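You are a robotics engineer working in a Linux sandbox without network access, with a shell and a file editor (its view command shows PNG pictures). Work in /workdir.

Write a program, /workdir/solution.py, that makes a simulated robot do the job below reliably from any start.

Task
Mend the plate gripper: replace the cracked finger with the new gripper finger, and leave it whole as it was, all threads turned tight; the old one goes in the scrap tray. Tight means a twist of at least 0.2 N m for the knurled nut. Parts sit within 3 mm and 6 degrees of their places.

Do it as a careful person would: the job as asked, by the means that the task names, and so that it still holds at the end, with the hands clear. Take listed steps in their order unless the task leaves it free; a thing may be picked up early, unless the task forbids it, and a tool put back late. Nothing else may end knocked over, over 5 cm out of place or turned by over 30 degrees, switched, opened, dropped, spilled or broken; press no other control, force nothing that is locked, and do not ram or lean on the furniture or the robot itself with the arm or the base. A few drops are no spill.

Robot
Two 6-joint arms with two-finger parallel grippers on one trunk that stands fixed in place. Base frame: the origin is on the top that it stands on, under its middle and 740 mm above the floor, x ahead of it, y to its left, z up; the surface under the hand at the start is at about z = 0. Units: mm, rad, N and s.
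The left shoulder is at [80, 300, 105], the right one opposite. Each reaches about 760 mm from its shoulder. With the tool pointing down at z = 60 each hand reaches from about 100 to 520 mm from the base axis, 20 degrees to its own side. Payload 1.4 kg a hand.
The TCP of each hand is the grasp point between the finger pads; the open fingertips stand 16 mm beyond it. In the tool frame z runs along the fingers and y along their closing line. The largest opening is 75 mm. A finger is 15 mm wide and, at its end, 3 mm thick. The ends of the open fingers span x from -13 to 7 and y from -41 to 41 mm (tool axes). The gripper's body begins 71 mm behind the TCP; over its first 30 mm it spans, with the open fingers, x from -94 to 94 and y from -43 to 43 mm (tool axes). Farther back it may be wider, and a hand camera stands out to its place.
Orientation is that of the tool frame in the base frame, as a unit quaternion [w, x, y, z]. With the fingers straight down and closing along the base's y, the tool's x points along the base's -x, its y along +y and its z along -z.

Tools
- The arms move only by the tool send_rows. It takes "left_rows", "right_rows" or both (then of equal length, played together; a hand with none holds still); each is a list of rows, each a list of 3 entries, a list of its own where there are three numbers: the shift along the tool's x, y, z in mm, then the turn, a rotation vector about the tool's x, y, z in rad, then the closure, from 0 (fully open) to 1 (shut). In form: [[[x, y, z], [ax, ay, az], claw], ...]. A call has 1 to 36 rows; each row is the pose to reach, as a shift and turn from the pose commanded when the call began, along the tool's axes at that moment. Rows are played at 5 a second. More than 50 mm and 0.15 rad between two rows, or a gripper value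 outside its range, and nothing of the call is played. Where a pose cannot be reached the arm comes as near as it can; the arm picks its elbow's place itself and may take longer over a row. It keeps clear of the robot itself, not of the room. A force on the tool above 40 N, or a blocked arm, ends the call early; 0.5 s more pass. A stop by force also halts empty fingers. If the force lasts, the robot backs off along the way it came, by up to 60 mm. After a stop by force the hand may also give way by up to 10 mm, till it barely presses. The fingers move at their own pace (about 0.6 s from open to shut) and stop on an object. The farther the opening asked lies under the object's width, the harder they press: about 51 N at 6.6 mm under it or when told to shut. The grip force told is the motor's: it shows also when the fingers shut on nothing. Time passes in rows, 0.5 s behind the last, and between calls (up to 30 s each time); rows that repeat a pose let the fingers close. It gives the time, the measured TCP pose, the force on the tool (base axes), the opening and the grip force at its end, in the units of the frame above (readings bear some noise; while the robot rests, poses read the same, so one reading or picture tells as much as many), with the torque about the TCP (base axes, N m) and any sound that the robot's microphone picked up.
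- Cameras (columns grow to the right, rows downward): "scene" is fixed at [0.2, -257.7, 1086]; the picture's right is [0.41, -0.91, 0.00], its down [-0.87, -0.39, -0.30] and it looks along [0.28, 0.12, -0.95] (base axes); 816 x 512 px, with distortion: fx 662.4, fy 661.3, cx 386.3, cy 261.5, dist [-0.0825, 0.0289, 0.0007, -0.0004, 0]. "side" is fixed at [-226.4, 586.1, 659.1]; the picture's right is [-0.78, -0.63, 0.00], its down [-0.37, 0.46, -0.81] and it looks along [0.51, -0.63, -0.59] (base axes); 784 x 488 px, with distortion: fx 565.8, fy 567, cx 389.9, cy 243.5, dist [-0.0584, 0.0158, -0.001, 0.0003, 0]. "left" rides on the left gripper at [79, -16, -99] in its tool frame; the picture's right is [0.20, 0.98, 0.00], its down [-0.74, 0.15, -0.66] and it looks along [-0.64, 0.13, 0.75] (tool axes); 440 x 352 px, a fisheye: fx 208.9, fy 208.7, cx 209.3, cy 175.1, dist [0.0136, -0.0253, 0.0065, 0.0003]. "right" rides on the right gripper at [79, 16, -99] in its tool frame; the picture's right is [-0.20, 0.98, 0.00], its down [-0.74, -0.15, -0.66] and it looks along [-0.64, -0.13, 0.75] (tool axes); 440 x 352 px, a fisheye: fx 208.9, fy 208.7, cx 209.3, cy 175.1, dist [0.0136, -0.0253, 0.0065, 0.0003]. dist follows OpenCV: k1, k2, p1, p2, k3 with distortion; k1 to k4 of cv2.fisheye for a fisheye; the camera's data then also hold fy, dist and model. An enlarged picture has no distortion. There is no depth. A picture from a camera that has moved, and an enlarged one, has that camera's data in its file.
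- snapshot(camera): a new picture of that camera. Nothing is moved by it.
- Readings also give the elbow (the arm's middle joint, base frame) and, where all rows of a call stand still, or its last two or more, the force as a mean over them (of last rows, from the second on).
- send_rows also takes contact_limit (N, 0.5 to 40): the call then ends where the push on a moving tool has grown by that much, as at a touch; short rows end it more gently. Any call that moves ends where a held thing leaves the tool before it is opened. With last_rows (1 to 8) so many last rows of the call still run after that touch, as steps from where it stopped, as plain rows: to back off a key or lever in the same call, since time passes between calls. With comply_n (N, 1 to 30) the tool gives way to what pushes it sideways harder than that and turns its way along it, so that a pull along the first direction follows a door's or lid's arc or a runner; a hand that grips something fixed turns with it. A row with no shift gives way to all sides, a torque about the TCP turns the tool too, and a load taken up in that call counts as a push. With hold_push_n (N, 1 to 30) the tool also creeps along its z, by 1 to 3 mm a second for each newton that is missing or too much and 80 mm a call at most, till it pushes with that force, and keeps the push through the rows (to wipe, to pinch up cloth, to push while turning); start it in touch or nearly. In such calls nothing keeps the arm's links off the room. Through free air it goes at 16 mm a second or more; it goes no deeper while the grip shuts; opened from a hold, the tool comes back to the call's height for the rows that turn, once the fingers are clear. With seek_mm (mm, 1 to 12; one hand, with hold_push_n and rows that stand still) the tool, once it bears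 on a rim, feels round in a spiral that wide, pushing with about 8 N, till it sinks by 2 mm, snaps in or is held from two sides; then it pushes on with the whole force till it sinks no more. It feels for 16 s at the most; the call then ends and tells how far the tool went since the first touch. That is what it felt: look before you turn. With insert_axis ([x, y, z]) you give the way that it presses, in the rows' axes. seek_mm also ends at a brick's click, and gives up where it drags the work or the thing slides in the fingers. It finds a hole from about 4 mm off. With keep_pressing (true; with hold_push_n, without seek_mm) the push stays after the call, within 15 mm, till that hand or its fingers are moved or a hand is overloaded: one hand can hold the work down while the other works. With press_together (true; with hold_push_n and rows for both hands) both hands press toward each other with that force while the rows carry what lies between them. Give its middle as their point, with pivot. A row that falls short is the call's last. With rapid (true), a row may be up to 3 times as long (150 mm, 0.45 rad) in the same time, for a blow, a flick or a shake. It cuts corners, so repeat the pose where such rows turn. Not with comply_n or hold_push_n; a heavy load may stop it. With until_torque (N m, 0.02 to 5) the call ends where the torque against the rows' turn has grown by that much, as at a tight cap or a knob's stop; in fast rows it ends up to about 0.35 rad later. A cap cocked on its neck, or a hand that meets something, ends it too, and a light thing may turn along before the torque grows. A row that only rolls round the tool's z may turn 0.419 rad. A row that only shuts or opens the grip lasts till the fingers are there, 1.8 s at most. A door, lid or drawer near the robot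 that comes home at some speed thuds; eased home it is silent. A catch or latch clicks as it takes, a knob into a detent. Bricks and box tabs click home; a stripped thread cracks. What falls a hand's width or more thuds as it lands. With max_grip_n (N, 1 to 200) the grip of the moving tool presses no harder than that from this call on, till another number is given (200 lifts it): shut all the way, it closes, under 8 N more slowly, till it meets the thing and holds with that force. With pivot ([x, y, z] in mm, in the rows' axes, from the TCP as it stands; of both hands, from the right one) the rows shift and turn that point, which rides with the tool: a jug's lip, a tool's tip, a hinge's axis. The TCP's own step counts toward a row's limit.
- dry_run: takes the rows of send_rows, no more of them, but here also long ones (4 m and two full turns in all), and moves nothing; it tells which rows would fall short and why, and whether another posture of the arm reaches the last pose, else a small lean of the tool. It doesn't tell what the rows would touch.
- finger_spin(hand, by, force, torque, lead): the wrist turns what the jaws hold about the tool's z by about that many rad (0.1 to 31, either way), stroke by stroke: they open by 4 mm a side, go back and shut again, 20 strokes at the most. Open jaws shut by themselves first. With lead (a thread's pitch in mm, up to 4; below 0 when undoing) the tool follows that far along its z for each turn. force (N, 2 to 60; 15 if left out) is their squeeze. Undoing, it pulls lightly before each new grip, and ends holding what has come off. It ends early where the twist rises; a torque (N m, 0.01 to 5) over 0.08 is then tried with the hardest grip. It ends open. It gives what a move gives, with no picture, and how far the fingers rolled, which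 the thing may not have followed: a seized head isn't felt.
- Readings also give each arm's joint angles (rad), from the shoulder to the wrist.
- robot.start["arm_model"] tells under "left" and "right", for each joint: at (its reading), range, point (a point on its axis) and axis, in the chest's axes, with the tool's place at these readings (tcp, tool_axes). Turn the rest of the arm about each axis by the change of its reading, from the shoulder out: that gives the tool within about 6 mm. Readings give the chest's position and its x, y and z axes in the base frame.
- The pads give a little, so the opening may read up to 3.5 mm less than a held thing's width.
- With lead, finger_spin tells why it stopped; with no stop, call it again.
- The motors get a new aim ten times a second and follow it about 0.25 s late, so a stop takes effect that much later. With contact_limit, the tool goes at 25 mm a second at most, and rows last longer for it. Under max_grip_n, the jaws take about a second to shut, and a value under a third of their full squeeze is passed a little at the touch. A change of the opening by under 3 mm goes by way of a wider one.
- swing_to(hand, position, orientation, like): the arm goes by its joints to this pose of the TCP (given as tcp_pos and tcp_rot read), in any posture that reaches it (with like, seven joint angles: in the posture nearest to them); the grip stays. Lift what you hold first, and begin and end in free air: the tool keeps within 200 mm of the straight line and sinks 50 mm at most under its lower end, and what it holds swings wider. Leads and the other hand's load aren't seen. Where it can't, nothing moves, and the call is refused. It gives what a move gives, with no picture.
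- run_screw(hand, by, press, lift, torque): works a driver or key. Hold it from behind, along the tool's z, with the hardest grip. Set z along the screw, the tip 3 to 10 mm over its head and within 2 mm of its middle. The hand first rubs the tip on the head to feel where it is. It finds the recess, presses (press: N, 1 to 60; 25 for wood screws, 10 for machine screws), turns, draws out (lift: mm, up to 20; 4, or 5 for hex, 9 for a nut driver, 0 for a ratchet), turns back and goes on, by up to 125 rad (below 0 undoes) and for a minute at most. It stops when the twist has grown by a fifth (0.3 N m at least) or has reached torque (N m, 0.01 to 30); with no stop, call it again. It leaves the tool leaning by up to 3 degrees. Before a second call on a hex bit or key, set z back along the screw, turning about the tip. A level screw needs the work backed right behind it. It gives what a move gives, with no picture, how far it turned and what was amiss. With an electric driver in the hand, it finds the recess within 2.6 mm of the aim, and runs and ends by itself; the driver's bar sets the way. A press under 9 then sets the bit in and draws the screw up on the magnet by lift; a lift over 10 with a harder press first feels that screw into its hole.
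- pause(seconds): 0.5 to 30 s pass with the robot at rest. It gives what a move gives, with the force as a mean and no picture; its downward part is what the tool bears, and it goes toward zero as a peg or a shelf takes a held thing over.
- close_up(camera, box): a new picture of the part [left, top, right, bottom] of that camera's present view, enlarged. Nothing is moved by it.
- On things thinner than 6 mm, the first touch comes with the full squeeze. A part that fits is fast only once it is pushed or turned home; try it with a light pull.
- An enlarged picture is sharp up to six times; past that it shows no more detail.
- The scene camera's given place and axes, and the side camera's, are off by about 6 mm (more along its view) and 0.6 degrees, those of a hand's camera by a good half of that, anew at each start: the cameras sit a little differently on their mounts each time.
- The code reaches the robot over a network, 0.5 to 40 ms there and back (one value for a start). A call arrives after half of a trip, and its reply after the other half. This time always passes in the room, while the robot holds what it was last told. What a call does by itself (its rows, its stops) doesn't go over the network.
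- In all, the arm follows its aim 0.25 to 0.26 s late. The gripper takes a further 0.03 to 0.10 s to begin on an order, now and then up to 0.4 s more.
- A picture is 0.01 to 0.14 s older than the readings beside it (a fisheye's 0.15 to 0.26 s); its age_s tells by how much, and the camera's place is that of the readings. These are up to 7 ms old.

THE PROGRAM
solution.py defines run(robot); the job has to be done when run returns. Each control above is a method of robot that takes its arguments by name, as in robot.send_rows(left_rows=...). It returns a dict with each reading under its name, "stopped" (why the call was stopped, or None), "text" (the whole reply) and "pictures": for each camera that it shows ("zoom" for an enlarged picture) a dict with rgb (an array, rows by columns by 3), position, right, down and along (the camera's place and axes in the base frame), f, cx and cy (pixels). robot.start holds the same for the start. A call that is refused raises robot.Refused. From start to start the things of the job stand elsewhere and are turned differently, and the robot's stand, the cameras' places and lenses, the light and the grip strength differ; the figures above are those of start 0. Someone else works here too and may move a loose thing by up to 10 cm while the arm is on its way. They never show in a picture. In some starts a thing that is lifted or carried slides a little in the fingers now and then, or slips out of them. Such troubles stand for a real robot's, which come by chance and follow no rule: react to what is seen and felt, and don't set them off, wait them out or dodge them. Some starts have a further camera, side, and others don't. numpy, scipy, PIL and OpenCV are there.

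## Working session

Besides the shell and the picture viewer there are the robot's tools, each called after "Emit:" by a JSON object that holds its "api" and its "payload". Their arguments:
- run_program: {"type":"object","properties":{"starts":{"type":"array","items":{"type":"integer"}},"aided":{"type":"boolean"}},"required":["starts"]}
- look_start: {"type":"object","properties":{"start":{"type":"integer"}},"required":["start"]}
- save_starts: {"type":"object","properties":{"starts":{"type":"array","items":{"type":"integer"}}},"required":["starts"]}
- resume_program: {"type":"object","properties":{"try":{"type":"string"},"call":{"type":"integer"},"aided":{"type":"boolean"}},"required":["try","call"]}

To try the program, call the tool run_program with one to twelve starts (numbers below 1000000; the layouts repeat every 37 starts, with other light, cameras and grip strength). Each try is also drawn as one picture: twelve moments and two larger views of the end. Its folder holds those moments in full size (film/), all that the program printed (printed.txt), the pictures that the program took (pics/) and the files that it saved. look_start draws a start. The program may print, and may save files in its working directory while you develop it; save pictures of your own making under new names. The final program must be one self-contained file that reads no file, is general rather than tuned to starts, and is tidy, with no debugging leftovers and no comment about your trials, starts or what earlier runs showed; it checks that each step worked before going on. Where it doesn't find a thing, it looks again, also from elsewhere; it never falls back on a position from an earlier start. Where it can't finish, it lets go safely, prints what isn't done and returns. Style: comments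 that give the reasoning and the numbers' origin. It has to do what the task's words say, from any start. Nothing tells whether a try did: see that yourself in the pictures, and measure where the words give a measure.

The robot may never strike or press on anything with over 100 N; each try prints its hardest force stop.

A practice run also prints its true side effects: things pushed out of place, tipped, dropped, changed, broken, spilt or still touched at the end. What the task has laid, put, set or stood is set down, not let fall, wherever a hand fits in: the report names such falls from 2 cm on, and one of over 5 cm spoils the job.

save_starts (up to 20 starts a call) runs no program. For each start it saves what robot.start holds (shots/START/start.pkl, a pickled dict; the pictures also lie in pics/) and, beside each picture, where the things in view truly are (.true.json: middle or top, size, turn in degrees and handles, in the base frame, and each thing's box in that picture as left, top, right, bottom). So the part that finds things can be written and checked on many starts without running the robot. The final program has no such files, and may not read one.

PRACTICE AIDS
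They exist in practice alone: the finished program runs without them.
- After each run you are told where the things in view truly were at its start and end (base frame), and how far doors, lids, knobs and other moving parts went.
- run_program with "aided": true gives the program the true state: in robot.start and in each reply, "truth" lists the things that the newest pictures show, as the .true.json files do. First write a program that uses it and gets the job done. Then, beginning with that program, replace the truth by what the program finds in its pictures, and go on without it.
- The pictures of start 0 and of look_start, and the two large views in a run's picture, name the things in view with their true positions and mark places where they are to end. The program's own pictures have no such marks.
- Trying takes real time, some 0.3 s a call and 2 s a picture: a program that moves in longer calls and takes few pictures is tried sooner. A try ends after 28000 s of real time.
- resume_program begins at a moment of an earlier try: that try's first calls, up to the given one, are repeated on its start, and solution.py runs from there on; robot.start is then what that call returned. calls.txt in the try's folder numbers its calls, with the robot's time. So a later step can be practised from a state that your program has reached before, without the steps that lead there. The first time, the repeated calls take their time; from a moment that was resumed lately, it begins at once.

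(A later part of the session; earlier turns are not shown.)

```bash
cd /workdir && cat src/e_eyes.py
```

```text
# ---------------------------------------------------------------- looking

def spots(view, camera, colour, size):
    """The pixels round which a patch of that colour, about size mm wide, is likeliest.
    Light and glare change how far a colour lies from the table's, but hardly in which direction."""
    uv = view.pixels(apply(inv(camera), TABLE_GRID))
    columns, rows = uv[view.shows(uv)].astype(int).T
    way = tone(colour, 0.75) - tone(TABLE, 0.75)  # brightness counts less than hue
    seen = (tone(view.rgb, 0.75) - tone(np.median(view.rgb[rows, columns], axis=0), 0.75)) / norm(way)
    along = seen @ unit(way)
    like = np.maximum(np.minimum(along, 1) - norm(seen - along[..., None] * unit(way), axis=-1), 0)
    return peaks(like, size * view.f / camera[2, 3])


def peaks(picture, size):
    soft = cv2.GaussianBlur(picture, (0, 0), max(0.8, size / 3), borderType=cv2.BORDER_CONSTANT)
    width = 2 * int(max(size / 2, 4)) + 1
    rows, columns = np.nonzero((soft >= cv2.dilate(soft, np.ones((width, width)))) & (soft > 0.03))
    return np.c_[columns, rows][np.argsort(-soft[rows, columns])]


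def on_level(view, camera, uv, height):
    """Where the ray of a pixel meets a level plane; camera is the camera's true pose."""
    ray = camera[:3, :3] @ view.rays(uv)[0]
    return camera[:3, 3] + ray * (height - camera[2, 3]) / min(ray[2], -1e-3)


def convincing(fit, thing, share):
    """Does a fit have the thing's colours, that share of its outline, and more than a scrap of it in sight?"""
    return fit.hued and fit.share > share and fit.count > len(thing.shape.points) / 12


# The part of the table that the arms can work on.
TABLE_GRID = np.array([[x, y, 0] for x in range(80, 561, 20) for y in range(-480, 481, 20)], float)
CHANGE = 0.08   # in log colour; the scene's grain makes less than that
JAW_ROOM = 18   # 9 mm a side allow for the arm's errors away from the plate gripper
TIGHT_ROOM = 8  # will do for a part that the hand's camera has just measured


class Thing:
    """A shape with its pose in the base frame, or in the tool's while a hand holds it.
    margin is the room to leave for what is not known of its place."""

    def __init__(self, name, solids, spacing, margin=0.0, glossy=False):
        self.name, self.solids, self.shape, self.margin = name, solids, Shape(solids, spacing, glossy), margin
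        self.T, self.holder = None, None

    def where(self):
        return self.T if self.holder is None else self.holder.tool() @ self.T

    def centre(self):
        return apply(self.where(), self.shape.middle)


class Part(Thing):
    """A thing that belongs at pose seat on the plate gripper. It can lie on the table with any of the rolls
    about its x axis, the right way up first. It is held at one of the points holds, with the TCP at one of the
    heights above that, and with one of the yaws; the best of each come first."""

    def __init__(self, name, solids, colour, seat, rolls, holds, heights, yaws):
        super().__init__(name, solids, 2.0, glossy=True)
        self.colour, self.seat, self.holds, self.heights, self.yaws = colour, seat, holds, heights, yaws
        self.stances = [self.lying(roll) for roll in rolls]
        self.first_pose = None   # where it was in the first picture of the whole bench
        self.misses = 0          # how often in a row a hand has failed to pick it up
        self.turned = 0.0        # of a nut: how far the hands have turned it in all; undoing counts up
        self.unscrewed = 0.0     # of a nut: how far above its seat it is, by the count of its turns

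    def lying(self, roll):
        """Its pose with that roll, on the ground, about the origin."""
        rolled = apply(nudge([0, 0, 0, roll, 0, 0]), self.shape.corners)
        return nudge(np.r_[-(rolled.max(0) + rolled.min(0))[:2] / 2, -rolled[:, 2].min(), roll, 0, 0])

    def stance(self):
        """The stance nearest to its present pose."""
        return max(self.stances, key=lambda stance: stance[2, :3] @ self.where()[2, :3])

    def grips(self):
        """The tool's poses on it, in groups that are equally good; after a miss another hold comes first.
        A leaning tool reaches farther out and nearer to the arm's base. A part that lies aslant may be
        taken upright all the same, and rolls straight in the jaws."""
        square, actual = roll_of(self.stance()), roll_of(self.where())
        aslant = abs(wrapped(actual - square))
        rolls = [square] if aslant < 0.1 else [actual] if aslant < 0.35 else [square, actual]
        return [[nudge([*hold, -roll, 0, 0]) @ downward((0, 0, height), yaw, lean) for yaw in yaws]
                for hold in np.roll(self.holds, -self.misses, 0) for yaws in self.yaws
                for lean in (0, 0.25, -0.25, 0.5, -0.5) for height in self.heights for roll in rolls]

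    def width(self, grip):
        """What the jaws, which are 15 mm wide, hold at that grip."""
        points = apply(inv(grip), self.shape.points)
        return np.ptp(points[np.abs(points[:, 0]) < 7.5, 1])


class Bench:
    """What is known of the things on the table, and the ways of finding out more."""

    def __init__(self, robot):
        self.robot = robot
        self.arms = [Arm(robot, "right"), Arm(robot, "left")]
        self.unit = Thing("plate gripper", unit_solids(), 3.0)
        self.rest = Thing("spares rest", rest_solids(), 3.0, 1)
        self.tray = Thing("scrap tray", tray_solids(), 4.0, 2)
        self.leaflet = Thing("leaflet", leaflet_solids(), 10.0, 15)
        self.fixtures = Thing("robot", robot_solids(), 50.0, 10)
        self.fixtures.T = np.eye(4)
        # The jaws' tips are 14 mm beyond the TCP: they stay 4.5 mm above the nut's underside and 2 mm
        # above the clamp's. A finger is best held at its centre of mass, and deep in the jaws where there
        # is room below it.
        quarter, ends = np.pi / 2, (0, np.pi)
        self.nut, self.other_nut = [
            Part(name, nut_solids(), KNOB[0], flat(0, y, NUT_SEAT), (0, quarter, np.pi), [(0, 0, 9)], [NUT_GRIP - 9],
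                 [np.arange(12) * np.pi / 6]) for name, y in (("knurled nut", 0), ("other knurled nut", SPAN))]
        self.clamp = Part("clamp", clamp_solids(), RED[0], flat(0, 0, CLAMP_SEAT), (0, quarter),
                          [(PIN / 2, 0, CLAMP_THICK / 2)], [11.3], [ends, (quarter, -quarter)])
        holds = [(x, y, FINGER_THICK / 2) for x, y in ((-57.5, -2), (-70, -2), (-48, -2), (-88, -1.5), (HEAD, 0))]
        self.old, self.new = [
            Part(name, finger_solids(body, pad), body[0], flat(0, 0, FINGER_SEAT), (0, quarter, -quarter, np.pi),
                 holds, [3, 10.8], [ends])
            for name, body, pad in (("cracked finger", STEEL, BROWN), ("new finger", WHITE, BLUE))]
        self.parts = [self.nut, self.clamp, self.old, self.new]
        self.things = [self.unit, self.other_nut, self.fixtures, self.leaflet, self.tray, self.rest] + self.parts
        self.missing = set()  # the things that were not where they were thought to be
        self.scene = View(robot.start["pictures"]["scene"])
        self.overhead = self.scene.pose  # the scene camera's true pose
        self.first_scene = self.scene    # what later pictures are compared with

    def seat(self, part):
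        return self.unit.T @ part.seat

    def on_stud(self, T):
        return norm((T - self.unit.T)[:2, 3]) < 5 and FINGER_SEAT - 5 < T[2, 3] < STUD_TOP + 5

    def seated(self, part, height=0.0):
        """Is it on its stud and its pin, and down to that height? The nut is round, so its yaw doesn't count."""
        off = twist(inv(raised(self.seat(part), height)) @ part.where())
        return norm(off[:2]) < 2.5 and off[2] < 2 and (tilt(part.where()) if part is self.nut else norm(off[3:])) < 0.07

    def standing(self, besides=None):
        return [t for t in self.things if t.T is not None and not t.holder and t is not besides]

    def around(self, camera, subject, arm=None):
        """What may hide the subject or lie behind it, in the axes of an arm's camera or the scene's."""
        back = inv(camera)
        others = [(t.shape, back @ t.where()) for t in self.things
                  if t.T is not None and t not in (subject, self.fixtures)]
        if arm:
            return others + [(Shape(jaw_solids(arm.opening) + PALM, 500), inv(arm.eye))]
        return others + [(Shape(a.solids(), 500), back) for a in self.arms]

    def picture(self, camera):
        return View(self.robot.snapshot(camera=camera)["pictures"][camera])

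    def enlarged(self, points, arm=None, grain=0.67):
        """An enlarged picture of some points, given in the axes of an arm's camera or the scene's, with
        pixels grain mm wide. Finer ones would only show what the solids leave out, such as the nut's knurls."""
        lens = arm.lens if arm else self.scene
        size, uv = np.array(lens.rgb.shape[1::-1]), lens.pixels(points)
        low = np.clip(uv.min(0) - 20, 0, size - 70)
        box = np.r_[low, np.clip(uv.max(0) + 20, low + 70, size)].astype(int).tolist()
        picture = self.robot.close_up(camera=arm.side if arm else "scene", box=box)["pictures"]["zoom"]
        return View(picture, points[:, 2].mean() / grain)

    # -- with the scene camera

    def hunt(self, thing, shape, point, stances, reach, mask=None):
        """The best fit of a shape within reach mm of a point, at any yaw, and within 2 px of a mask of the
        scene's picture. A stance is its pose about that point."""
        back = inv(self.overhead)
        radius = norm(apply(stances[0], shape.corners)[:, :2], axis=1).max()
        view = self.enlarged(apply(back, point + lathe(0, 0, (radius + reach / 2, 0))))
        if mask is not None:
            view.confine(self.scene, cv2.dilate(mask, np.ones((5, 5))))
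        n = int(np.pi * radius * view.f / (4.5 * norm(apply(back, point)))) + 1  # its ends are within 4.5 px of a guess
        guesses = [back @ flat(*point, 2 * np.pi * k / n) @ stance for stance in stances for k in range(n)]
        # The camera's given place is off by about 8 mm and 0.01 rad until the plate gripper has been seen.
        spread = [20, 20, 8, 0.01, 0.01, 0.2] if thing is self.unit else [20, 20, 2, 0.01, 0.01, 0.2]
        return best_fit(view, shape, guesses, back @ pose(point), reach, spread,
                        self.around(self.overhead, thing), self.overhead[2, :3])

    def search(self, thing, colour, size, mark, reach, shape=None):
        """Finds a thing that stands on the table by a patch of colour, size mm wide, at its point mark."""
        view = self.picture("scene")
        parts = [part.shape for part in self.parts]  # they may lie on it
        others = [other for other in self.around(self.overhead, thing) if other[0] not in parts]
        best, tried = None, 0
        for uv in spots(view, self.overhead, colour, size):
            point = on_level(view, self.overhead, uv, mark[2])
            patch = view.rays(uv + lattice(2, 1) * size / 5 * view.f / self.overhead[2, 3])
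            hidden = np.isfinite(cast(others, patch, self.overhead[2, :3])[0]).mean()
            if hidden > 0.75 or norm((TABLE_GRID - point)[:, :2], axis=1).min() > 150:
                continue
            fit, tried = self.hunt(thing, shape or thing.shape, point, [pose(-np.array(mark))], reach), tried + 1
            # The thing itself shows over half of its outline, and anything else under a third or only a scrap.
            if fit and fit.share > 0.42 and fit.count > 50 and (best is None or fit.worth > best.worth):
                best = fit
            if tried == 10 or best and best.share > 0.6:
                break
        if best:
            thing.T = self.rested(thing, self.overhead @ best.T)
            if thing is self.unit:
                self.overhead = thing.T @ inv(best.T)
        return best is not None

    def find_unit(self):
        whole = self.unit.solids + [(apply(part.seat, corners), colours) for part in (
            self.old, self.clamp, self.nut, self.other_nut) for corners, colours in part.solids]
        return self.search(self.unit, YELLOW[0], 80, (72, SPAN / 2, 62), 30, Shape(whole, 10))

    def find_leaflet(self):
        return self.search(self.leaflet, PAPER, 250, (-20, 0, 135), 150)

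    def find_tray(self):
        return self.search(self.tray, RED[0], 110, (0, 0, 15), 40)

    def find_rest(self):
        return self.search(self.rest, WHITE[0], 60, (0, 0, 5), 45)

    def find_spare(self):
        """The new finger belongs on the rest's rails; if it isn't there, the bench round it is searched."""
        if not self.find_rest():
            return False
        fit = self.hunt(self.new, self.new.shape, self.rest.T[:3, 3] + [0, 0, REST_TOP], self.new.stances[:1], 10)
        if fit and fit.share > 0.4:
            self.new.T = self.overhead @ fit.T
            return True
        return self.find_part(self.new, raised(self.rest.T, REST_TOP) @ self.new.stances[0])

    def rested(self, part, T, may_roll=True):
        """Where a part comes to lie that is let down at pose T: its middle sinks as low as it can."""
        if part not in self.parts:
            return flat(*T[:2, 3], 0, heading(T))
        if self.on_stud(T) and T[2, 2] > 0.9:
            return T
        middle, points = apply(T, part.shape.middle), apply(T, part.shape.points)
        aside, level = points[:, :2] - middle[:2], turn([0, 0, heading(T)])
        # Seen from far above, and 2 mm within its outline, lest it is hung on something that it lies next to.
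        above = pose((*middle[:2], 1e4))
        rays = unit(np.c_[aside - 2 * unit(aside), np.full(len(points), -1e4)])
        under = [(t.shape, inv(above) @ t.T) for t in self.standing(part) if t is not self.fixtures]
        ground = np.maximum(1e4 + cast(under, rays, np.array([0, 0, 1]))[0] * rays[:, 2], 0)
        lifts = np.c_[np.ones(len(points)), aside @ level[:2, :2]]  # of each point, by a rise and by two slopes
        rise, along, across = linprog([1, 0, 0], -lifts, points[:, 2] - ground,
                                      bounds=[(None, None), (-0.6, 0.6), (-0.6 * may_roll, 0.6 * may_roll)]).x
        return pose(middle + [0, 0, rise], turn(level @ np.arctan([across, -along, 0]))) @ pose(-middle) @ T

    def tumbled(self, part, T):
        """The ways in which a part may lie along the line of pose T, also leaning on something next to it."""
        x, y, _ = apply(T, part.shape.middle)
        leans = (0, 0.5, -0.5) if self.room(apply(T, part.shape.points), part) < 10 else (0,)
        return [self.rested(part, flat(x, y, 0, heading(T) + yaw) @ part.lying(roll_of(stance) + lean), lean == 0)
                for yaw in (0, np.pi) for stance in part.stances for lean in leans]

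    def confirm(self, thing, guesses, slant=0.02):
        """The best fit of a thing in the scene's picture, within 12 mm of one of some poses."""
        back = inv(self.overhead)
        frame = back @ flat(*apply(guesses[0], thing.shape.middle), heading(guesses[0]))
        view = self.enlarged(np.vstack([apply(back @ T, thing.shape.corners) for T in guesses]))
        fit = best_fit(view, thing.shape, [back @ T for T in guesses], frame, 12, [8, 8, 2, slant, slant / 2, 0.1],
                       self.around(self.overhead, thing), self.overhead[2, :3], most=10)
        return fit if fit and convincing(fit, thing, 0.5) else None

    def possible(self, part, change):
        """The mask of where a part can be: where the scene has changed by more than a thin line, or where
        the part was at first. The plate gripper's rails or the other finger might else be taken for it."""
        if part.first_pose is None:
            return np.ones(change.shape, np.uint8)
        uv = self.scene.pixels(apply(inv(self.overhead) @ part.first_pose, part.shape.corners))
        return cv2.fillConvexPoly(cv2.medianBlur(np.uint8(change > CHANGE), 7), cv2.convexHull(np.int32(uv.round())), 1)

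    def mistaken(self, part, fit, mask):
        """Does a fit show something else: a known part, or what lies mostly outside the mask?"""
        middle = apply(fit.T, part.shape.middle)
        known = [other.centre() for other in self.standing(part) if other in self.parts] + [self.other_nut.centre()]
        uv = self.scene.pixels(apply(fit.T, np.vstack(part.shape.cores))).astype(np.float32)
        return (norm(np.cross(apply(inv(self.overhead), known), unit(middle)), axis=1).min() < 7
                or cv2.remap(mask, uv[None], None, cv2.INTER_NEAREST).mean() < 0.5)

    def clues(self, part, near, view, change, mask):
        """Points by the mask where the scene has changed or shows a part's colour, the nearest to a point first."""
        size = np.ptp(part.shape.corners[:, 0]) / 2
        uv = np.vstack([peaks(np.minimum(change, 0.5) - CHANGE, size * view.f / self.overhead[2, 3]),
                        spots(view, self.overhead, part.colour, size)])
        uv = uv[cv2.dilate(mask, np.ones((31, 31)))[uv[:, 1], uv[:, 0]] > 0]  # a peak may lie between two patches
        points, origin = [near], self.overhead[:3, 3]
        if len(uv):
            depth = cast(self.around(self.overhead, part), view.rays(uv), self.overhead[2, :3])[0]
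            rays = view.rays(uv) @ self.overhead[:3, :3].T
            seen = origin + rays * np.minimum(depth, -origin[2] / rays[:, 2])[:, None]
            for point in sorted(seen[seen[:, 2] < 80], key=lambda point: norm(point - near)):
                if norm((np.array(points) - point)[:, :2], axis=1).min() > size / 2:
                    points.append(point)
        return points[:12]

    def find_part(self, part, last):
        """Finds a part that was last at that pose: it may have fallen or been moved."""
        seated = norm((last - self.unit.T)[:2, 3]) < 30 and self.confirm(part, [self.seat(part)])
        found = [(seated.worth, seated)] if seated else []
        view = self.picture("scene")
        change = norm(tone(view.rgb, 0) - tone(self.first_scene.rgb, 0), axis=-1)
        mask = self.possible(part, change)
        for point in self.clues(part, apply(last, part.shape.middle), view, change, mask):
            if any(fit.share > 0.75 for _, fit in found):
                break
            level = self.rested(part, flat(*point, heading(last)) @ part.stances[0])
            point = np.r_[point[:2], apply(level, part.shape.middle)[2] - part.shape.middle[2]]
            fit = self.hunt(part, part.shape, point, part.stances, 10 + np.ptp(part.shape.corners[:, 0]) / 4, mask)
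            if not fit or fit.share < 0.3:
                continue
            if convincing(fit, part, 0.75) and not self.mistaken(part, fit, mask):
                found.append((0.6 * fit.worth, fit))
            # How it can lie depends on where it is, which each round tells better; so each is trusted more.
            for slant, trust in ((0.15, 0.75), (0.04, 0.95)):
                closer = self.confirm(part, self.tumbled(part, self.overhead @ fit.T), slant)
                if closer and not self.mistaken(part, closer, mask):
                    fit = closer
                    found.append((trust * fit.worth, fit))
        if found:
            part.T = self.overhead @ max(found, key=lambda entry: entry[0])[1].T
            # The clamp's two ends look alike; it has hardly turned by more than a quarter.
            if part is self.clamp and part.T[2, 2] > 0.8 and part.T[:3, 0] @ last[:3, 0] < 0:
                part.T = part.T @ flat(PIN, 0, 0, np.pi)
        return bool(found)

    # -- with a hand's camera

    def calibrate_eye(self, arm):
        """Finds the hand camera's place on its mount from the outline of the open jaws."""
        given = inv(arm.eye)
        view = self.enlarged(apply(given, [[0, -45, -25], [0, 45, -25], [-30, 0, 0], [30, 0, 20]]), arm, 0.5)
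        jaws, palm = Shape(jaw_solids(75), 2), [(Shape(PALM, 500), given)]
        # It is off by about 2 mm across its view and 5 mm along it, which is 4 % of the jaws' distance.
        guess = slide(Outline(view, jaws, given, palm, -given[:3, 2]), given, 0.08, scales=np.arange(0.85, 1.16, 0.03))
        fit = Fit([view], jaws, guess, given, [2.5, 2.5, 6] + [0.006] * 3, np.eye(4), palm, -given[:3, 2])
        if fit.share > 0.75:  # one jaw alone would give a half
            arm.eye = inv(fit.T)
        return fit.share > 0.75

    def locate(self, arm, close_views):
        """Corrects the arm's pose by the plate gripper, which is screwed down and level."""
        camera = arm.camera()
        prior = inv(camera) @ self.unit.T
        others, up = self.around(camera, self.unit, arm), prior[:3, 2]
        if len(Outline(arm.lens, self.unit.shape, prior, others, up).points) < 200:
            return False
        view = self.picture(arm.side)
        outline = Outline(view, self.unit.shape, prior, others, up)
        # An arm's readings are up to 6 degrees off at first, and under 2 once it has seen the unit.
        searches = [(0.04,)] * arm.calibrated + [(0.16, (-0.08, 0, 0.08), (0.93, 1, 1.07))]
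        for search in searches:
            fit = Fit([view] + close_views, self.unit.shape, slide(outline, prior, *search), prior,
                      [20] * 3 + [0.1] * 3, prior, others, up)
            if fit.share > 0.55:
                tool = self.unit.T @ inv(fit.T) @ inv(arm.eye)
                G = adjoint(pose(-tool[:3, 3]) @ self.unit.T)
                arm.learn(tool, G @ inv(fit.info + np.eye(6) * 1e-3) @ G.T + np.diag([0.1] * 3 + [0.001] * 3) ** 2)
                return True
        return False

    def measure(self, arm, thing, view):
        """Fits a thing to the hand's picture, near where it is thought to lie or to be held."""
        camera = arm.camera()
        T, prior = inv(camera) @ thing.where(), None
        knurled = thing in (self.nut, self.other_nut)
        mounted = thing is self.other_nut or not thing.holder and self.on_stud(thing.T)
        # The picture tells little of a small part's distance, so what is known besides has to fix that.
        if thing.holder:  # it may have slid a little along the pads or pivoted between them
            frame, prior = inv(arm.eye) @ nudge([0, 0, 0, np.pi / 2, 0, 0]), inv(arm.eye) @ thing.held
            spread = [3, 1, 1, 0.03, 0.03, 0.03] if knurled else [3, 1.5, 1.5, 0.04, 0.04, 0.15]
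        elif mounted:
            frame, prior, spread = T, T, [0.6, 0.6, 4, 0.03, 0.03, 0.05]
        else:
            frame, spread = inv(camera) @ pose(thing.centre()), [8, 8, 1, 0.02, 0.02, 0.15]
        step = 3 / norm(np.ptp(thing.shape.corners, axis=0) / 2)  # moves its ends by 3 mm
        turns = [0] if knurled else range(-4, 5)
        guesses = [frame @ flat(0, 0, 0, k * step) @ inv(frame) @ T for k in turns]
        others, up = self.around(camera, thing, arm), camera[2, :3]
        fit = best_fit(view, thing.shape, guesses, frame, 12, spread, others, up, prior)
        if thing in self.parts and not (fit and fit.share > (0.45 if knurled else 0.8)):
            # It may have slid or tumbled farther. That is believed where it fits the picture much better.
            free = best_fit(view, thing.shape, guesses, frame, 12, [10] * 3 + [0.2] * 3, others, up)
            if free and free.hued and free.share > 0.45 and (
                    not fit or free.share > fit.share + 0.12 and free.count > fit.count):
                fit, thing.held = free, arm.eye @ free.T
        # Half of a finger fits its own mirror image. The nuts' knurls and the tray's rim spoil some of their edges.
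        # A mounted nut can only be mistaken for the bare stud, which matches a quarter of its outline at most.
        least = 0.35 if knurled and mounted else 0.45 if knurled or thing is self.tray else 0.57
        if not (fit and fit.hued and fit.share > least):
            return False
        thing.T = (arm.eye if thing.holder else camera) @ fit.T
        return True

    def look(self, arm, thing=None):
        """Sets an arm, and a thing, right by the hand's camera; tells whether that or else the unit was seen."""
        arm.read(self.robot.pause(seconds=0.5))  # the arm creeps on by up to 2 mm after a move
        if not thing:
            return self.locate(arm, [])
        view = self.enlarged(apply(inv(arm.camera()) @ thing.where(), thing.shape.corners), arm, 0.5 + thing.margin / 3)
        self.locate(arm, [view])
        return self.measure(arm, thing, view)
```

```bash
cd /workdir && cat src/f_plan.py src/g_hands.py
```

```text
# ---------------------------------------------------------------- getting about

HOVER = 30  # a hand looks from this far above its work: the jaws' tips then clear a part by 10 mm or more
FLOAT = 10  # a deep grip's tips touch the ground 6 mm before the part does
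# What a plan leaves unused of each joint's range, for corrections by the camera (rad).
SPARE_RANGE = np.array([0.05, 0.05, 0.1, 0.02, 0.05, 0.15])


class Planner(Bench):
    """Chooses grips, places and routes that keep the hand clear of everything."""

    def room(self, points, besides=None):
        """How far some points keep from the things that stand about, up to 50 mm; the table doesn't count."""
        return min(t.shape.room(apply(inv(t.T), points), 50 + t.margin) - t.margin for t in self.standing(besides))

    def clear(self, arm, tool, opening, part):
        """Can the hand be there, on that part, with its joints and its jaws free?"""
        outward = unit((tool[:3, 3] - arm.base)[:2]) @ tool[:2, 2]
        # A quick test first: upright, the tool reaches 450 mm from the arm's base; leaning, 350 mm a rad more.
        if (tool[2, 2] > -0.2 or arm.distance(tool[:3, 3]) > 460 + 400 * outward
                or abs(wrapped(arm.bearing(tool[:3, 3]) - heading(tool) + np.pi)) > 2.2):
            return False
        q, points = arm.joints(tool), apply(tool, arm.hull(opening))
        return (q is not None and (np.minimum(q - arm.low, arm.high - q) > SPARE_RANGE).all()
                and min(points[:, 2].min(), self.room(points, part)) > 1)

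    def serves(self, arm, part, grip, T, jaw_room=JAW_ROOM):
        """Can that arm hold the part so at pose T, lift it straight off, and get away from the tall things?"""
        opening = part.width(grip) + jaw_room
        # The jaws' tips may touch what the part lies on, and a hand may have seen it a little below the table.
        least = 2.5 - min(apply(T, part.shape.corners)[:, 2].min(), 0)
        return (all(self.clear(arm, raised(T @ grip, height), opening, part) for height in (least, self.lift_off(T)))
                and self.room(apply(raised(T @ grip, 100), arm.hull(opening)), part) > jaw_room)

    def on_table(self, part):
        return not part.holder and self.room(apply(part.T, part.shape.points), part) > 10 and part.centre()[2] < 16

    def lift_off(self, T):
        """How far a part at pose T has to rise to be free of the stud or the ground."""
        return STUD_TOP + 5 - T[2, 3] if self.on_stud(T) else 15

    def free_places(self, part, near):
        """Poses on the bare table, with 35 mm all round for the jaws. Those near a point come first, unless
        they are within 250 mm of an arm's base or of the post, or over 390 mm out: a hand is cramped there."""
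        reach = np.min([norm(TABLE_GRID - arm.base, axis=1) for arm in self.arms], axis=0)
        cramped = np.max([0 * reach, 250 - reach, 250 - norm(TABLE_GRID, axis=1), reach - 390], axis=0)
        for point in TABLE_GRID[np.argsort(norm((TABLE_GRID - near)[:, :2], axis=1) + 10 * cramped)]:
            if self.room(point[None] + [0, 0, 3], part) > 45:
                for yaw in np.array([0, 1, -1, 2, -2, 3, -3, 4, -4, 5, -5, 6]) * np.pi / 6:
                    T = flat(*point, heading(part.where()) + yaw) @ part.stance()
                    if self.room(apply(T, part.shape.points), part) > 35:
                        yield T

    def options(self, part):
        """All ways of holding a part: the best grips first, each with the nearer arm first."""
        arms = sorted(self.arms, key=lambda arm: arm.distance(self.unit.T[:3, 3]))
        return [(arm, grip) for group in part.grips() for arm in arms for grip in group]

    def plan(self, part, goals, float_by):
        """An arm, a grip and the pose to take the part to: a goal, or else a place on the table from
        which another grip or the other arm gets it there. The jaws may let go float_by above a goal."""
        def reaching(options, T, height=0, jaw_room=JAW_ROOM):
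            return ((arm, grip) for arm, grip in options if self.serves(arm, part, grip, raised(T, height), jaw_room))

        if not goals:
            raise Trouble("there is no room for the %s" % part.name)
        options, givers = self.options(part), []
        for jaw_room in (JAW_ROOM, TIGHT_ROOM):
            for giver in [(part.holder, inv(part.T))] if part.holder else reaching(options, part.T, 0, jaw_room):
                givers.append(giver)
                for goal in goals:
                    if any(reaching([giver], goal, float_by)):
                        return giver + (goal, True)
            if givers:
                break
        else:
            raise Trouble("no hand gets at the %s" % part.name)
        takers = [option for option in options if any(any(reaching([option], goal, float_by)) for goal in goals[:12])]
        between = (part.centre() + apply(goals[0], part.shape.middle)) / 2
        for place in islice(self.free_places(part, between), 1500) if takers else ():
            giver = next(reaching(givers[:12], place, FLOAT), None)
            if giver and any(reaching(takers[:12], place)):
                return giver + (place, False)
        raise Trouble("no way was found to carry the %s" % part.name)

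    def route(self, arm, goal, need=14):
        """Joint angles of the lowest free way to a pose: up, across and down, and where something tall is in
        the way, round it at a fixed distance from the arm's base. Friction lets a fast hand stray by some
        8 mm, for which it needs room; twice as much if the arm has not seen the unit yet."""
        points = arm.hull(arm.opening)
        if arm.load:
            points = np.vstack([points, apply(arm.load.T, arm.load.shape.points[::3])])
        need = min(need * (2 - arm.calibrated), self.room(apply(raised(arm.tool(), 190 - arm.height()), points)) - 3)

        def drawn_in(T, radius):
            return pose(unit((T[:3, 3] - arm.base) * [1, 1, 0]) * (radius - arm.distance(T[:3, 3]))) @ T

        def free(q):
            placed = apply(arm.tool(q), points)
            return min(placed[:, 2].min(), self.room(placed)) > need

        start, last = arm.tool(), arm.joints(goal)
        last = arm.joints(goal, lean=True) if last is None else last
        for radius in (None, 220, 320) if last is not None else ():
            for height in np.arange(min(start[2, 3], goal[2, 3]), 190, 10):
                ends = [raised(T, max(height - T[2, 3], 0)) for T in (start, goal)]
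                poses = [ends[0]] + [drawn_in(T, radius) for T in ends if radius] + [ends[1]]
                corners = [arm.joints(T, arm.q if k < len(poses) / 2 else last, True) for k, T in enumerate(poses)]
                if all(q is not None and free(q) for q in corners) and all(
                        free(q) for a, b in zip(corners, corners[1:]) for q in arm.between(a, b, 20)):
                    return corners + [last]
        return None

    def travel(self, arm, goal):
        corners, step = self.route(arm, goal), 24 if arm.load else 36
        if corners is None:  # a narrow way is taken slowly
            corners, step = self.route(arm, goal, 3), 12
        if corners is None:
            raise Trouble("the %s hand has no free way" % arm.side)
        # The arm follows 0.25 s late: it is given a row more at each corner, so as not to cut it.
        if arm.follow([q for a, b in zip([arm.q] + corners, corners) for q in arm.between(a, b, step) + [b]]):
            raise Lost()

    def park(self, arm, bearings=(1.4, 1.0, 0.6, 0.3, 0)):
        """Swings an arm out to its own side as far as it can, where it hides little and leaves the other one room."""
        for bearing in np.sign(arm.base[1]) * np.array(bearings):
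            goal = flat(*arm.base, bearing) @ downward((220, 0, 130))
            if norm(gap(arm.tool(), goal)[:3]) < 30:
                return
            if self.route(arm, goal):
                return self.travel(arm, goal)

    def use(self, arm):
        """Makes way for an arm. The first time, it finds out how its camera and its joints are off."""
        for other in self.arms:
            if other is not arm:
                self.park(other)
        bearing = arm.bearing(self.unit.T[:3, 3])
        reach = np.clip(arm.distance(self.unit.T[:3, 3]) - 30, 220, 330)
        eye_known = arm.calibrated
        for aside, back in ((0, 0), (0.25, 30), (-0.25, 30), (0, 70)):
            if arm.calibrated:
                return
            eye_known = eye_known or self.calibrate_eye(arm)
            self.travel(arm, flat(*arm.base, bearing + aside) @ downward((reach - back, 0, 135), -2 * aside))
            arm.calibrated = eye_known and self.look(arm)
        if not arm.calibrated:
            raise Trouble("the %s hand's camera doesn't find the plate gripper" % arm.side)

    def survey(self):
        """Finds everything with the scene camera, the arms first drawn in and then swung aside."""
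        for arm in self.arms:
            arm.go(flat(*arm.base, arm.bearing(arm.tool()[:3, 3])) @ downward((220, 0, 135)), 150)
        self.find_unit()
        # The leaflet is tall and may stand beside an arm, which must not swing outward before that is known.
        with suppress(Trouble):
            self.look_for(self.leaflet, self.find_leaflet, [(), (-0.5,), (-0.9,)])
        for arm in self.arms:
            self.park(arm)
        if self.unit.T is None:
            self.look_for(self.unit, self.find_unit)
        for part in (self.nut, self.other_nut, self.clamp, self.old):
            part.T = self.seat(part)
        if self.leaflet.T is None:
            self.find_leaflet()
        self.look_for(self.tray, self.find_tray)
        self.look_for(self.new, self.find_spare)
        self.first_scene = self.picture("scene")
        for part in self.parts:
            part.first_pose = part.T

    def look_for(self, thing, find, parkings=((), (2.0, 0.6), (0.3, 1.0))):
        """Tries to find a thing, and again with the arms elsewhere, as they may hide it or shade it."""
        for bearings in parkings:
            for arm in self.arms:
                self.park(arm, bearings)
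            if find():
                return
        raise Trouble("the %s was not found" % thing.name)

    def review(self):
        """With the arms out of the way, finds the missing things again, and whatever else has moved."""
        last = {thing: thing.T for thing in self.things}
        for part in self.parts:
            if part in self.missing:
                part.T = self.rested(part, part.T)
        for arm in self.arms:
            if arm.height() < 110:
                arm.go(raised(arm.tool(), 30), 40)
            self.park(arm)
        finders = {self.leaflet: self.find_leaflet, self.tray: self.find_tray, self.rest: self.find_rest}
        finders.update({part: partial(self.find_part, part, last[part]) for part in self.parts})
        for thing in filter(finders.get, self.standing()):
            if thing in self.missing:
                self.look_for(thing, finders[thing])
                self.missing.remove(thing)
            elif not self.on_stud(thing.T):
                fit = self.confirm(thing, [self.rested(thing, thing.T), thing.T])
                if fit:
                    thing.T = self.overhead @ fit.T
                # A poor fit may be to something else: a finger's hole matches half of the nut's outline.
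                if not fit or thing in self.parts and fit.share < 0.65:
                    finders[thing]()  # it may just be hidden; a hand looks again before it touches it
        self.missing.clear()


# ---------------------------------------------------------------- handling parts

class Handler(Planner):
    """Takes parts up, carries them and puts them down or on, looking before and after each move."""

    def expect(self, arm, thing=None):
        """Makes sure of a thing, or else of the unit, by the hand's camera. Glare or a shadow may spoil
        one view, so it also looks from higher up and from either side, and then comes back."""
        here = arm.tool()
        if self.look(arm, thing):
            return
        for yaw in (0.7, -0.7):
            corners = self.route(arm, raised(here, 30) @ flat(0, 0, 0, yaw))
            if corners:
                self.travel(arm, arm.tool(corners[-2]))  # the last pose of the route that is known to be free
                if self.look(arm, thing):
                    return self.travel(arm, here)
        raise Lost(thing or self.unit)

    def take(self, arm, part, grip):
        """Notes that the shut jaws hold a part. They have drawn it to their middle, and rolled it square
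        to the nearest faces that are as far apart as they are."""
        hold = min(part.holds, key=lambda hold: norm(hold - grip[:3, 3]))
        part.T, part.holder = inv(arm.tool()) @ part.T, arm
        part.T[1, 3] -= apply(part.T, hold)[1]
        askew = wrapped(4 * np.arctan2(grip[2, 1], grip[1, 1])) / 4
        if part is not self.nut and abs(grip[0, 1]) < 0.5 and abs(askew) > 0.1:
            rolled = [part.T @ nudge([*hold, roll, 0, 0]) @ pose(-np.array(hold))
                      for roll in (askew, askew - np.sign(askew) * np.pi / 2)]
            part.T = min(rolled, key=lambda T: abs(part.width(inv(T)) - arm.opening))
        part.held, arm.load, arm.held_width = part.T, part, arm.opening

    def let_go(self, arm, jaw_room=JAW_ROOM):
        part = arm.load
        part.T, part.holder, arm.load = part.where(), None, None
        arm.relax()
        arm.grip(arm.opening + jaw_room)

    def reach_for(self, arm, part, grip):
        """Brings the open jaws down round a part, as far as they get; gives the pose that they were meant for."""
        self.use(arm)
        arm.grip(part.width(grip) + (JAW_ROOM if self.serves(arm, part, grip, part.T) else TIGHT_ROOM))
        self.travel(arm, backed(part.T @ grip, HOVER))
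        upward = part.T[:3, 2]
        for _ in range(3):
            self.expect(arm, part)
            if norm(part.T[:3, 2] - upward) > 0.17:  # it lies otherwise than the grip was chosen for
                raise Lost()
            above = backed(part.T @ grip, HOVER - 8)
            aside = norm(twist(inv(above) @ arm.tool())[:2])
            arm.go(above)
            if aside < 4:  # else the picture was taken too far aside to trust
                break
        if arm.go(part.T @ grip, 40):
            raise Lost(part)
        return part.T @ grip

    def grasp(self, arm, part, grip):
        goal, opening = self.reach_for(arm, part, grip), arm.opening
        if arm.height() > goal[2, 3] + 6:  # a jaw has landed on something
            raise Lost(part)
        arm.settle(goal, 1.0)
        # Where only the jaws' tips can hold it, they feel for the table; they must not bear on it as they shut.
        if apply(goal, arm.hull(opening))[:, 2].min() < 3.5 and not arm.pressing:
            arm.go(raised(goal, -3), 20)
        if arm.pressing:
            arm.relax()
        arm.grip(0)
        if not CLAMP_THICK - PAD_GIVE < arm.opening < part.width(grip) + PAD_GIVE:  # no part is thinner than the clamp
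            arm.grip(opening)
            raise Lost(part)
        self.take(arm, part, grip)

    def pick(self, arm, part, grip):
        self.grasp(arm, part, grip)
        arm.go(raised(arm.tool(), self.lift_off(part.where()) + 3), 30)
        self.look(arm, part)

    def shift(self, part):
        """Slides a part away from something low that it lies against. A jaw may stand on that, and pinch its top."""
        arm, grip = next((option for height in (2, 5) for option in self.options(part) if self.serves(
            option[0], part, option[1], raised(part.T, height), TIGHT_ROOM)), (None, None))
        if arm is None:
            raise Trouble("no hand gets at the %s" % part.name)
        goal, opening = self.reach_for(arm, part, grip), arm.opening
        points = apply(part.T, part.shape.points)
        ways = lathe(0, 0, (25, 0), sides=12)
        way = max(ways, key=lambda way: sum(self.room(points + k * way, part) for k in (1, 2)))
        arm.grip(0)
        arm.go(pose(way) @ goal, 25)
        arm.relax()
        arm.grip(opening)
        part.T = pose(way) @ part.T
        raise Lost(part)

    def lay(self, arm, part, goal, end=None):
        """Sets the held part down on a level surface, from where it may tip on to pose end."""
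        self.travel(arm, raised(goal @ inv(part.T), 22))
        self.look(arm, part)
        tool = goal @ inv(part.T)
        tips = apply(tool, arm.hull(arm.opening))[:, 2].min()
        # Aimed 3 mm too low, which is about 3 N on this soft arm, so that it surely touches.
        arm.go(raised(tool, max(apply(goal, part.shape.corners)[:, 2].min() - tips, 0) - 3), 30, hold=2)
        self.let_go(arm, JAW_ROOM * (1 if end is None else 2))
        part.T = goal if end is None else end
        arm.go(backed(tool, HOVER))
        self.expect(arm, part)

    def lower(self, arm, part, seat, top, aim, enough):
        """Lowers the held part over a pin whose top is at that height; tells whether it got under enough.
        A pin's chamfer catches 1.8 mm, and the gears' play may leave the hand farther off than that. The arm
        is too soft to slide a part about on the pin, but for its wrist, so it lifts it and aims anew by the picture."""
        allowance = np.zeros(6)
        for attempt in range(7):
            for height in [top + 3, aim][attempt == 0:]:
                arm.go(moved(raised(seat, height - seat[2, 3]), allowance) @ inv(part.T), 20)
            if attempt:
                arm.rock(0.06)  # moves the part by 3 mm to each side
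            self.look(arm, part)
            at = part.where()
            if at[2, 3] < enough:
                return True
            if -3.5 < at[2, 3] - top < 9:  # it stands on the pin, which tells its distance from the camera
                ray = at[:3, 3] - arm.camera()[:3, 3]
                at = pose(ray * (np.clip(at[2, 3], top, top + 1) - at[2, 3]) / ray[2]) @ at
                part.T = part.held = inv(arm.tool()) @ at
            allowance = np.clip(allowance + 0.7 * gap(at, seat) * [1, 1, 0, 0, 0, 1], -4, 4)
        return False

    def insert(self, arm, part, seat):
        """Lowers the held part over the stud, by the sight of both in one picture; tells whether it went on."""
        def above_stud(height):
            return raised(seat, STUD_TOP + height - seat[2, 3]) @ inv(part.T)

        self.travel(arm, above_stud(14))
        for height in (5, 3):
            if not (self.look(arm, part) or self.look(arm, part)):
                return False
            arm.go(above_stud(height), 20)
        # The soft arm presses with 1 to 4 N for each mm that it is aimed too low. The nut stops on its thread.
        if self.lower(arm, part, seat, STUD_TOP, STUD_TOP - 7, STUD_TOP - 3.5) and (
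                part is self.nut or self.lower(arm, part, seat, PIN_TOP, seat[2, 3] - 3, seat[2, 3] + 4.5)):
            return True
        arm.go(above_stud(10), 30)
        return False

    def bring(self, part, goals, float_by):
        """Gets a part into a hand that can take it to one of the goals; gives the arm and that goal."""
        for _ in range(5):
            try:
                if part.misses % 3 == 2 and not self.on_stud(part.T):
                    self.shift(part)
                arm, grip, goal, final = self.plan(part, goals, float_by)
                if not part.holder:
                    self.pick(arm, part, grip)
            finally:
                part.misses = 0 if part.holder else part.misses + 1
            if norm(twist(grip @ part.T)[3:]) > 0.2:  # it has rolled or pivoted in the jaws, so the plan may not hold
                continue
            if final:
                return arm, goal
            self.lay(arm, part, goal)
        raise Trouble("no way was found to carry the %s" % part.name)

    def set_aside(self, part, suits=lambda T: True, choice=300):
        arm, goal = self.bring(part, list(islice(filter(suits, self.free_places(part, part.centre())), choice)), FLOAT)
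        self.lay(arm, part, goal)

    def tip_over(self, part):
        """Gives a part a quarter turn towards the right way up: it is set down tilted past its balance.
        That is at 0.5 rad for a finger on its edge, and at 0.9 and 1.0 for the nut on its side and on its head."""
        roll, stance = roll_of(part.stance()), part.stance()
        way, angle = -np.sign(roll), 0.95 if abs(roll) < 2 else 1.2
        places = [T @ inv(stance) for T in islice(self.free_places(part, part.centre()), 300)]
        arm, goal = self.bring(part, [T @ part.lying(roll + way * angle) for T in places], FLOAT)
        self.lay(arm, part, goal, goal @ inv(part.lying(roll + way * angle)) @ part.lying(roll + way * np.pi / 2))

    def turn_over(self, part):
        """Turns a finger over like a page. Held by its head, it is swung till it points down and 0.25 rad beyond.
        Then its tip is set on the table, which pivots it on in the jaws while the head comes down."""
        length, steep, stance = HEAD - TIP, np.pi / 2 - 0.25, part.stance()
        # The tool leans back to take it, so that it needn't lean as far forward. It pivots 12 mm beyond the TCP.
        grip = backed(nudge([HEAD, 0, FINGER_THICK / 2, roll_of(stance), 0, 0]) @ downward((0, 0, 0), 0, -0.5), 12)
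        angles = steep * np.linspace(1, 0, 25) ** 1.5  # slower towards the table, which the tips stay just above
        descent = [backed(downward((TIP + length * np.cos(a), 0, length * np.sin(a) + np.interp(a, [0, 0.3], [8, 2])),
                                   np.pi, np.interp(a, [0, 0.95], [0.3, np.pi - steep - 0.5])), 12) for a in angles]

        def takers(T):
            return [arm for arm in self.arms if self.serves(arm, part, grip, T)]

        if not (self.on_table(part) and takers(part.T)):
            errors = [flat(x, y, 0, x * y / 1000) for x in (10, -10) for y in (10, -10)]  # in laying it down
            return self.set_aside(part, lambda T: all(takers(T @ error) for error in errors), 100)
        arm, opening = takers(part.T)[0], part.width(grip) + JAW_ROOM
        ends = (T @ inv(stance) @ part.stances[0] for T in self.free_places(part, part.centre()))
        end = next((T for T in ends if all(self.clear(arm, T @ tool, opening, part) for tool in descent[::3])), None)
        if end is None:
            raise Trouble("there is no room to turn the %s over" % part.name)
        self.pick(arm, part, grip)
        self.travel(arm, raised(end @ descent[0], 20))
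        arm.go(end @ descent[0], 30)
        arm.send([], 3, max_grip_n=12)  # enough to carry it, and under 1 N at its tip pivots it
        try:
            arm.follow(arm.through([end @ tool for tool in descent]), 2)
            self.let_go(arm)
        finally:
            arm.send([], 1, max_grip_n=200)
        part.T = end
        arm.go(backed(arm.tool(), HOVER))
        self.expect(arm, part)

    def right(self, part):
        """One step towards getting a part the right way up."""
        upside_down = abs(roll_of(part.stance())) > 2
        self.turn_over(part) if upside_down and part is not self.nut else self.tip_over(part)
```

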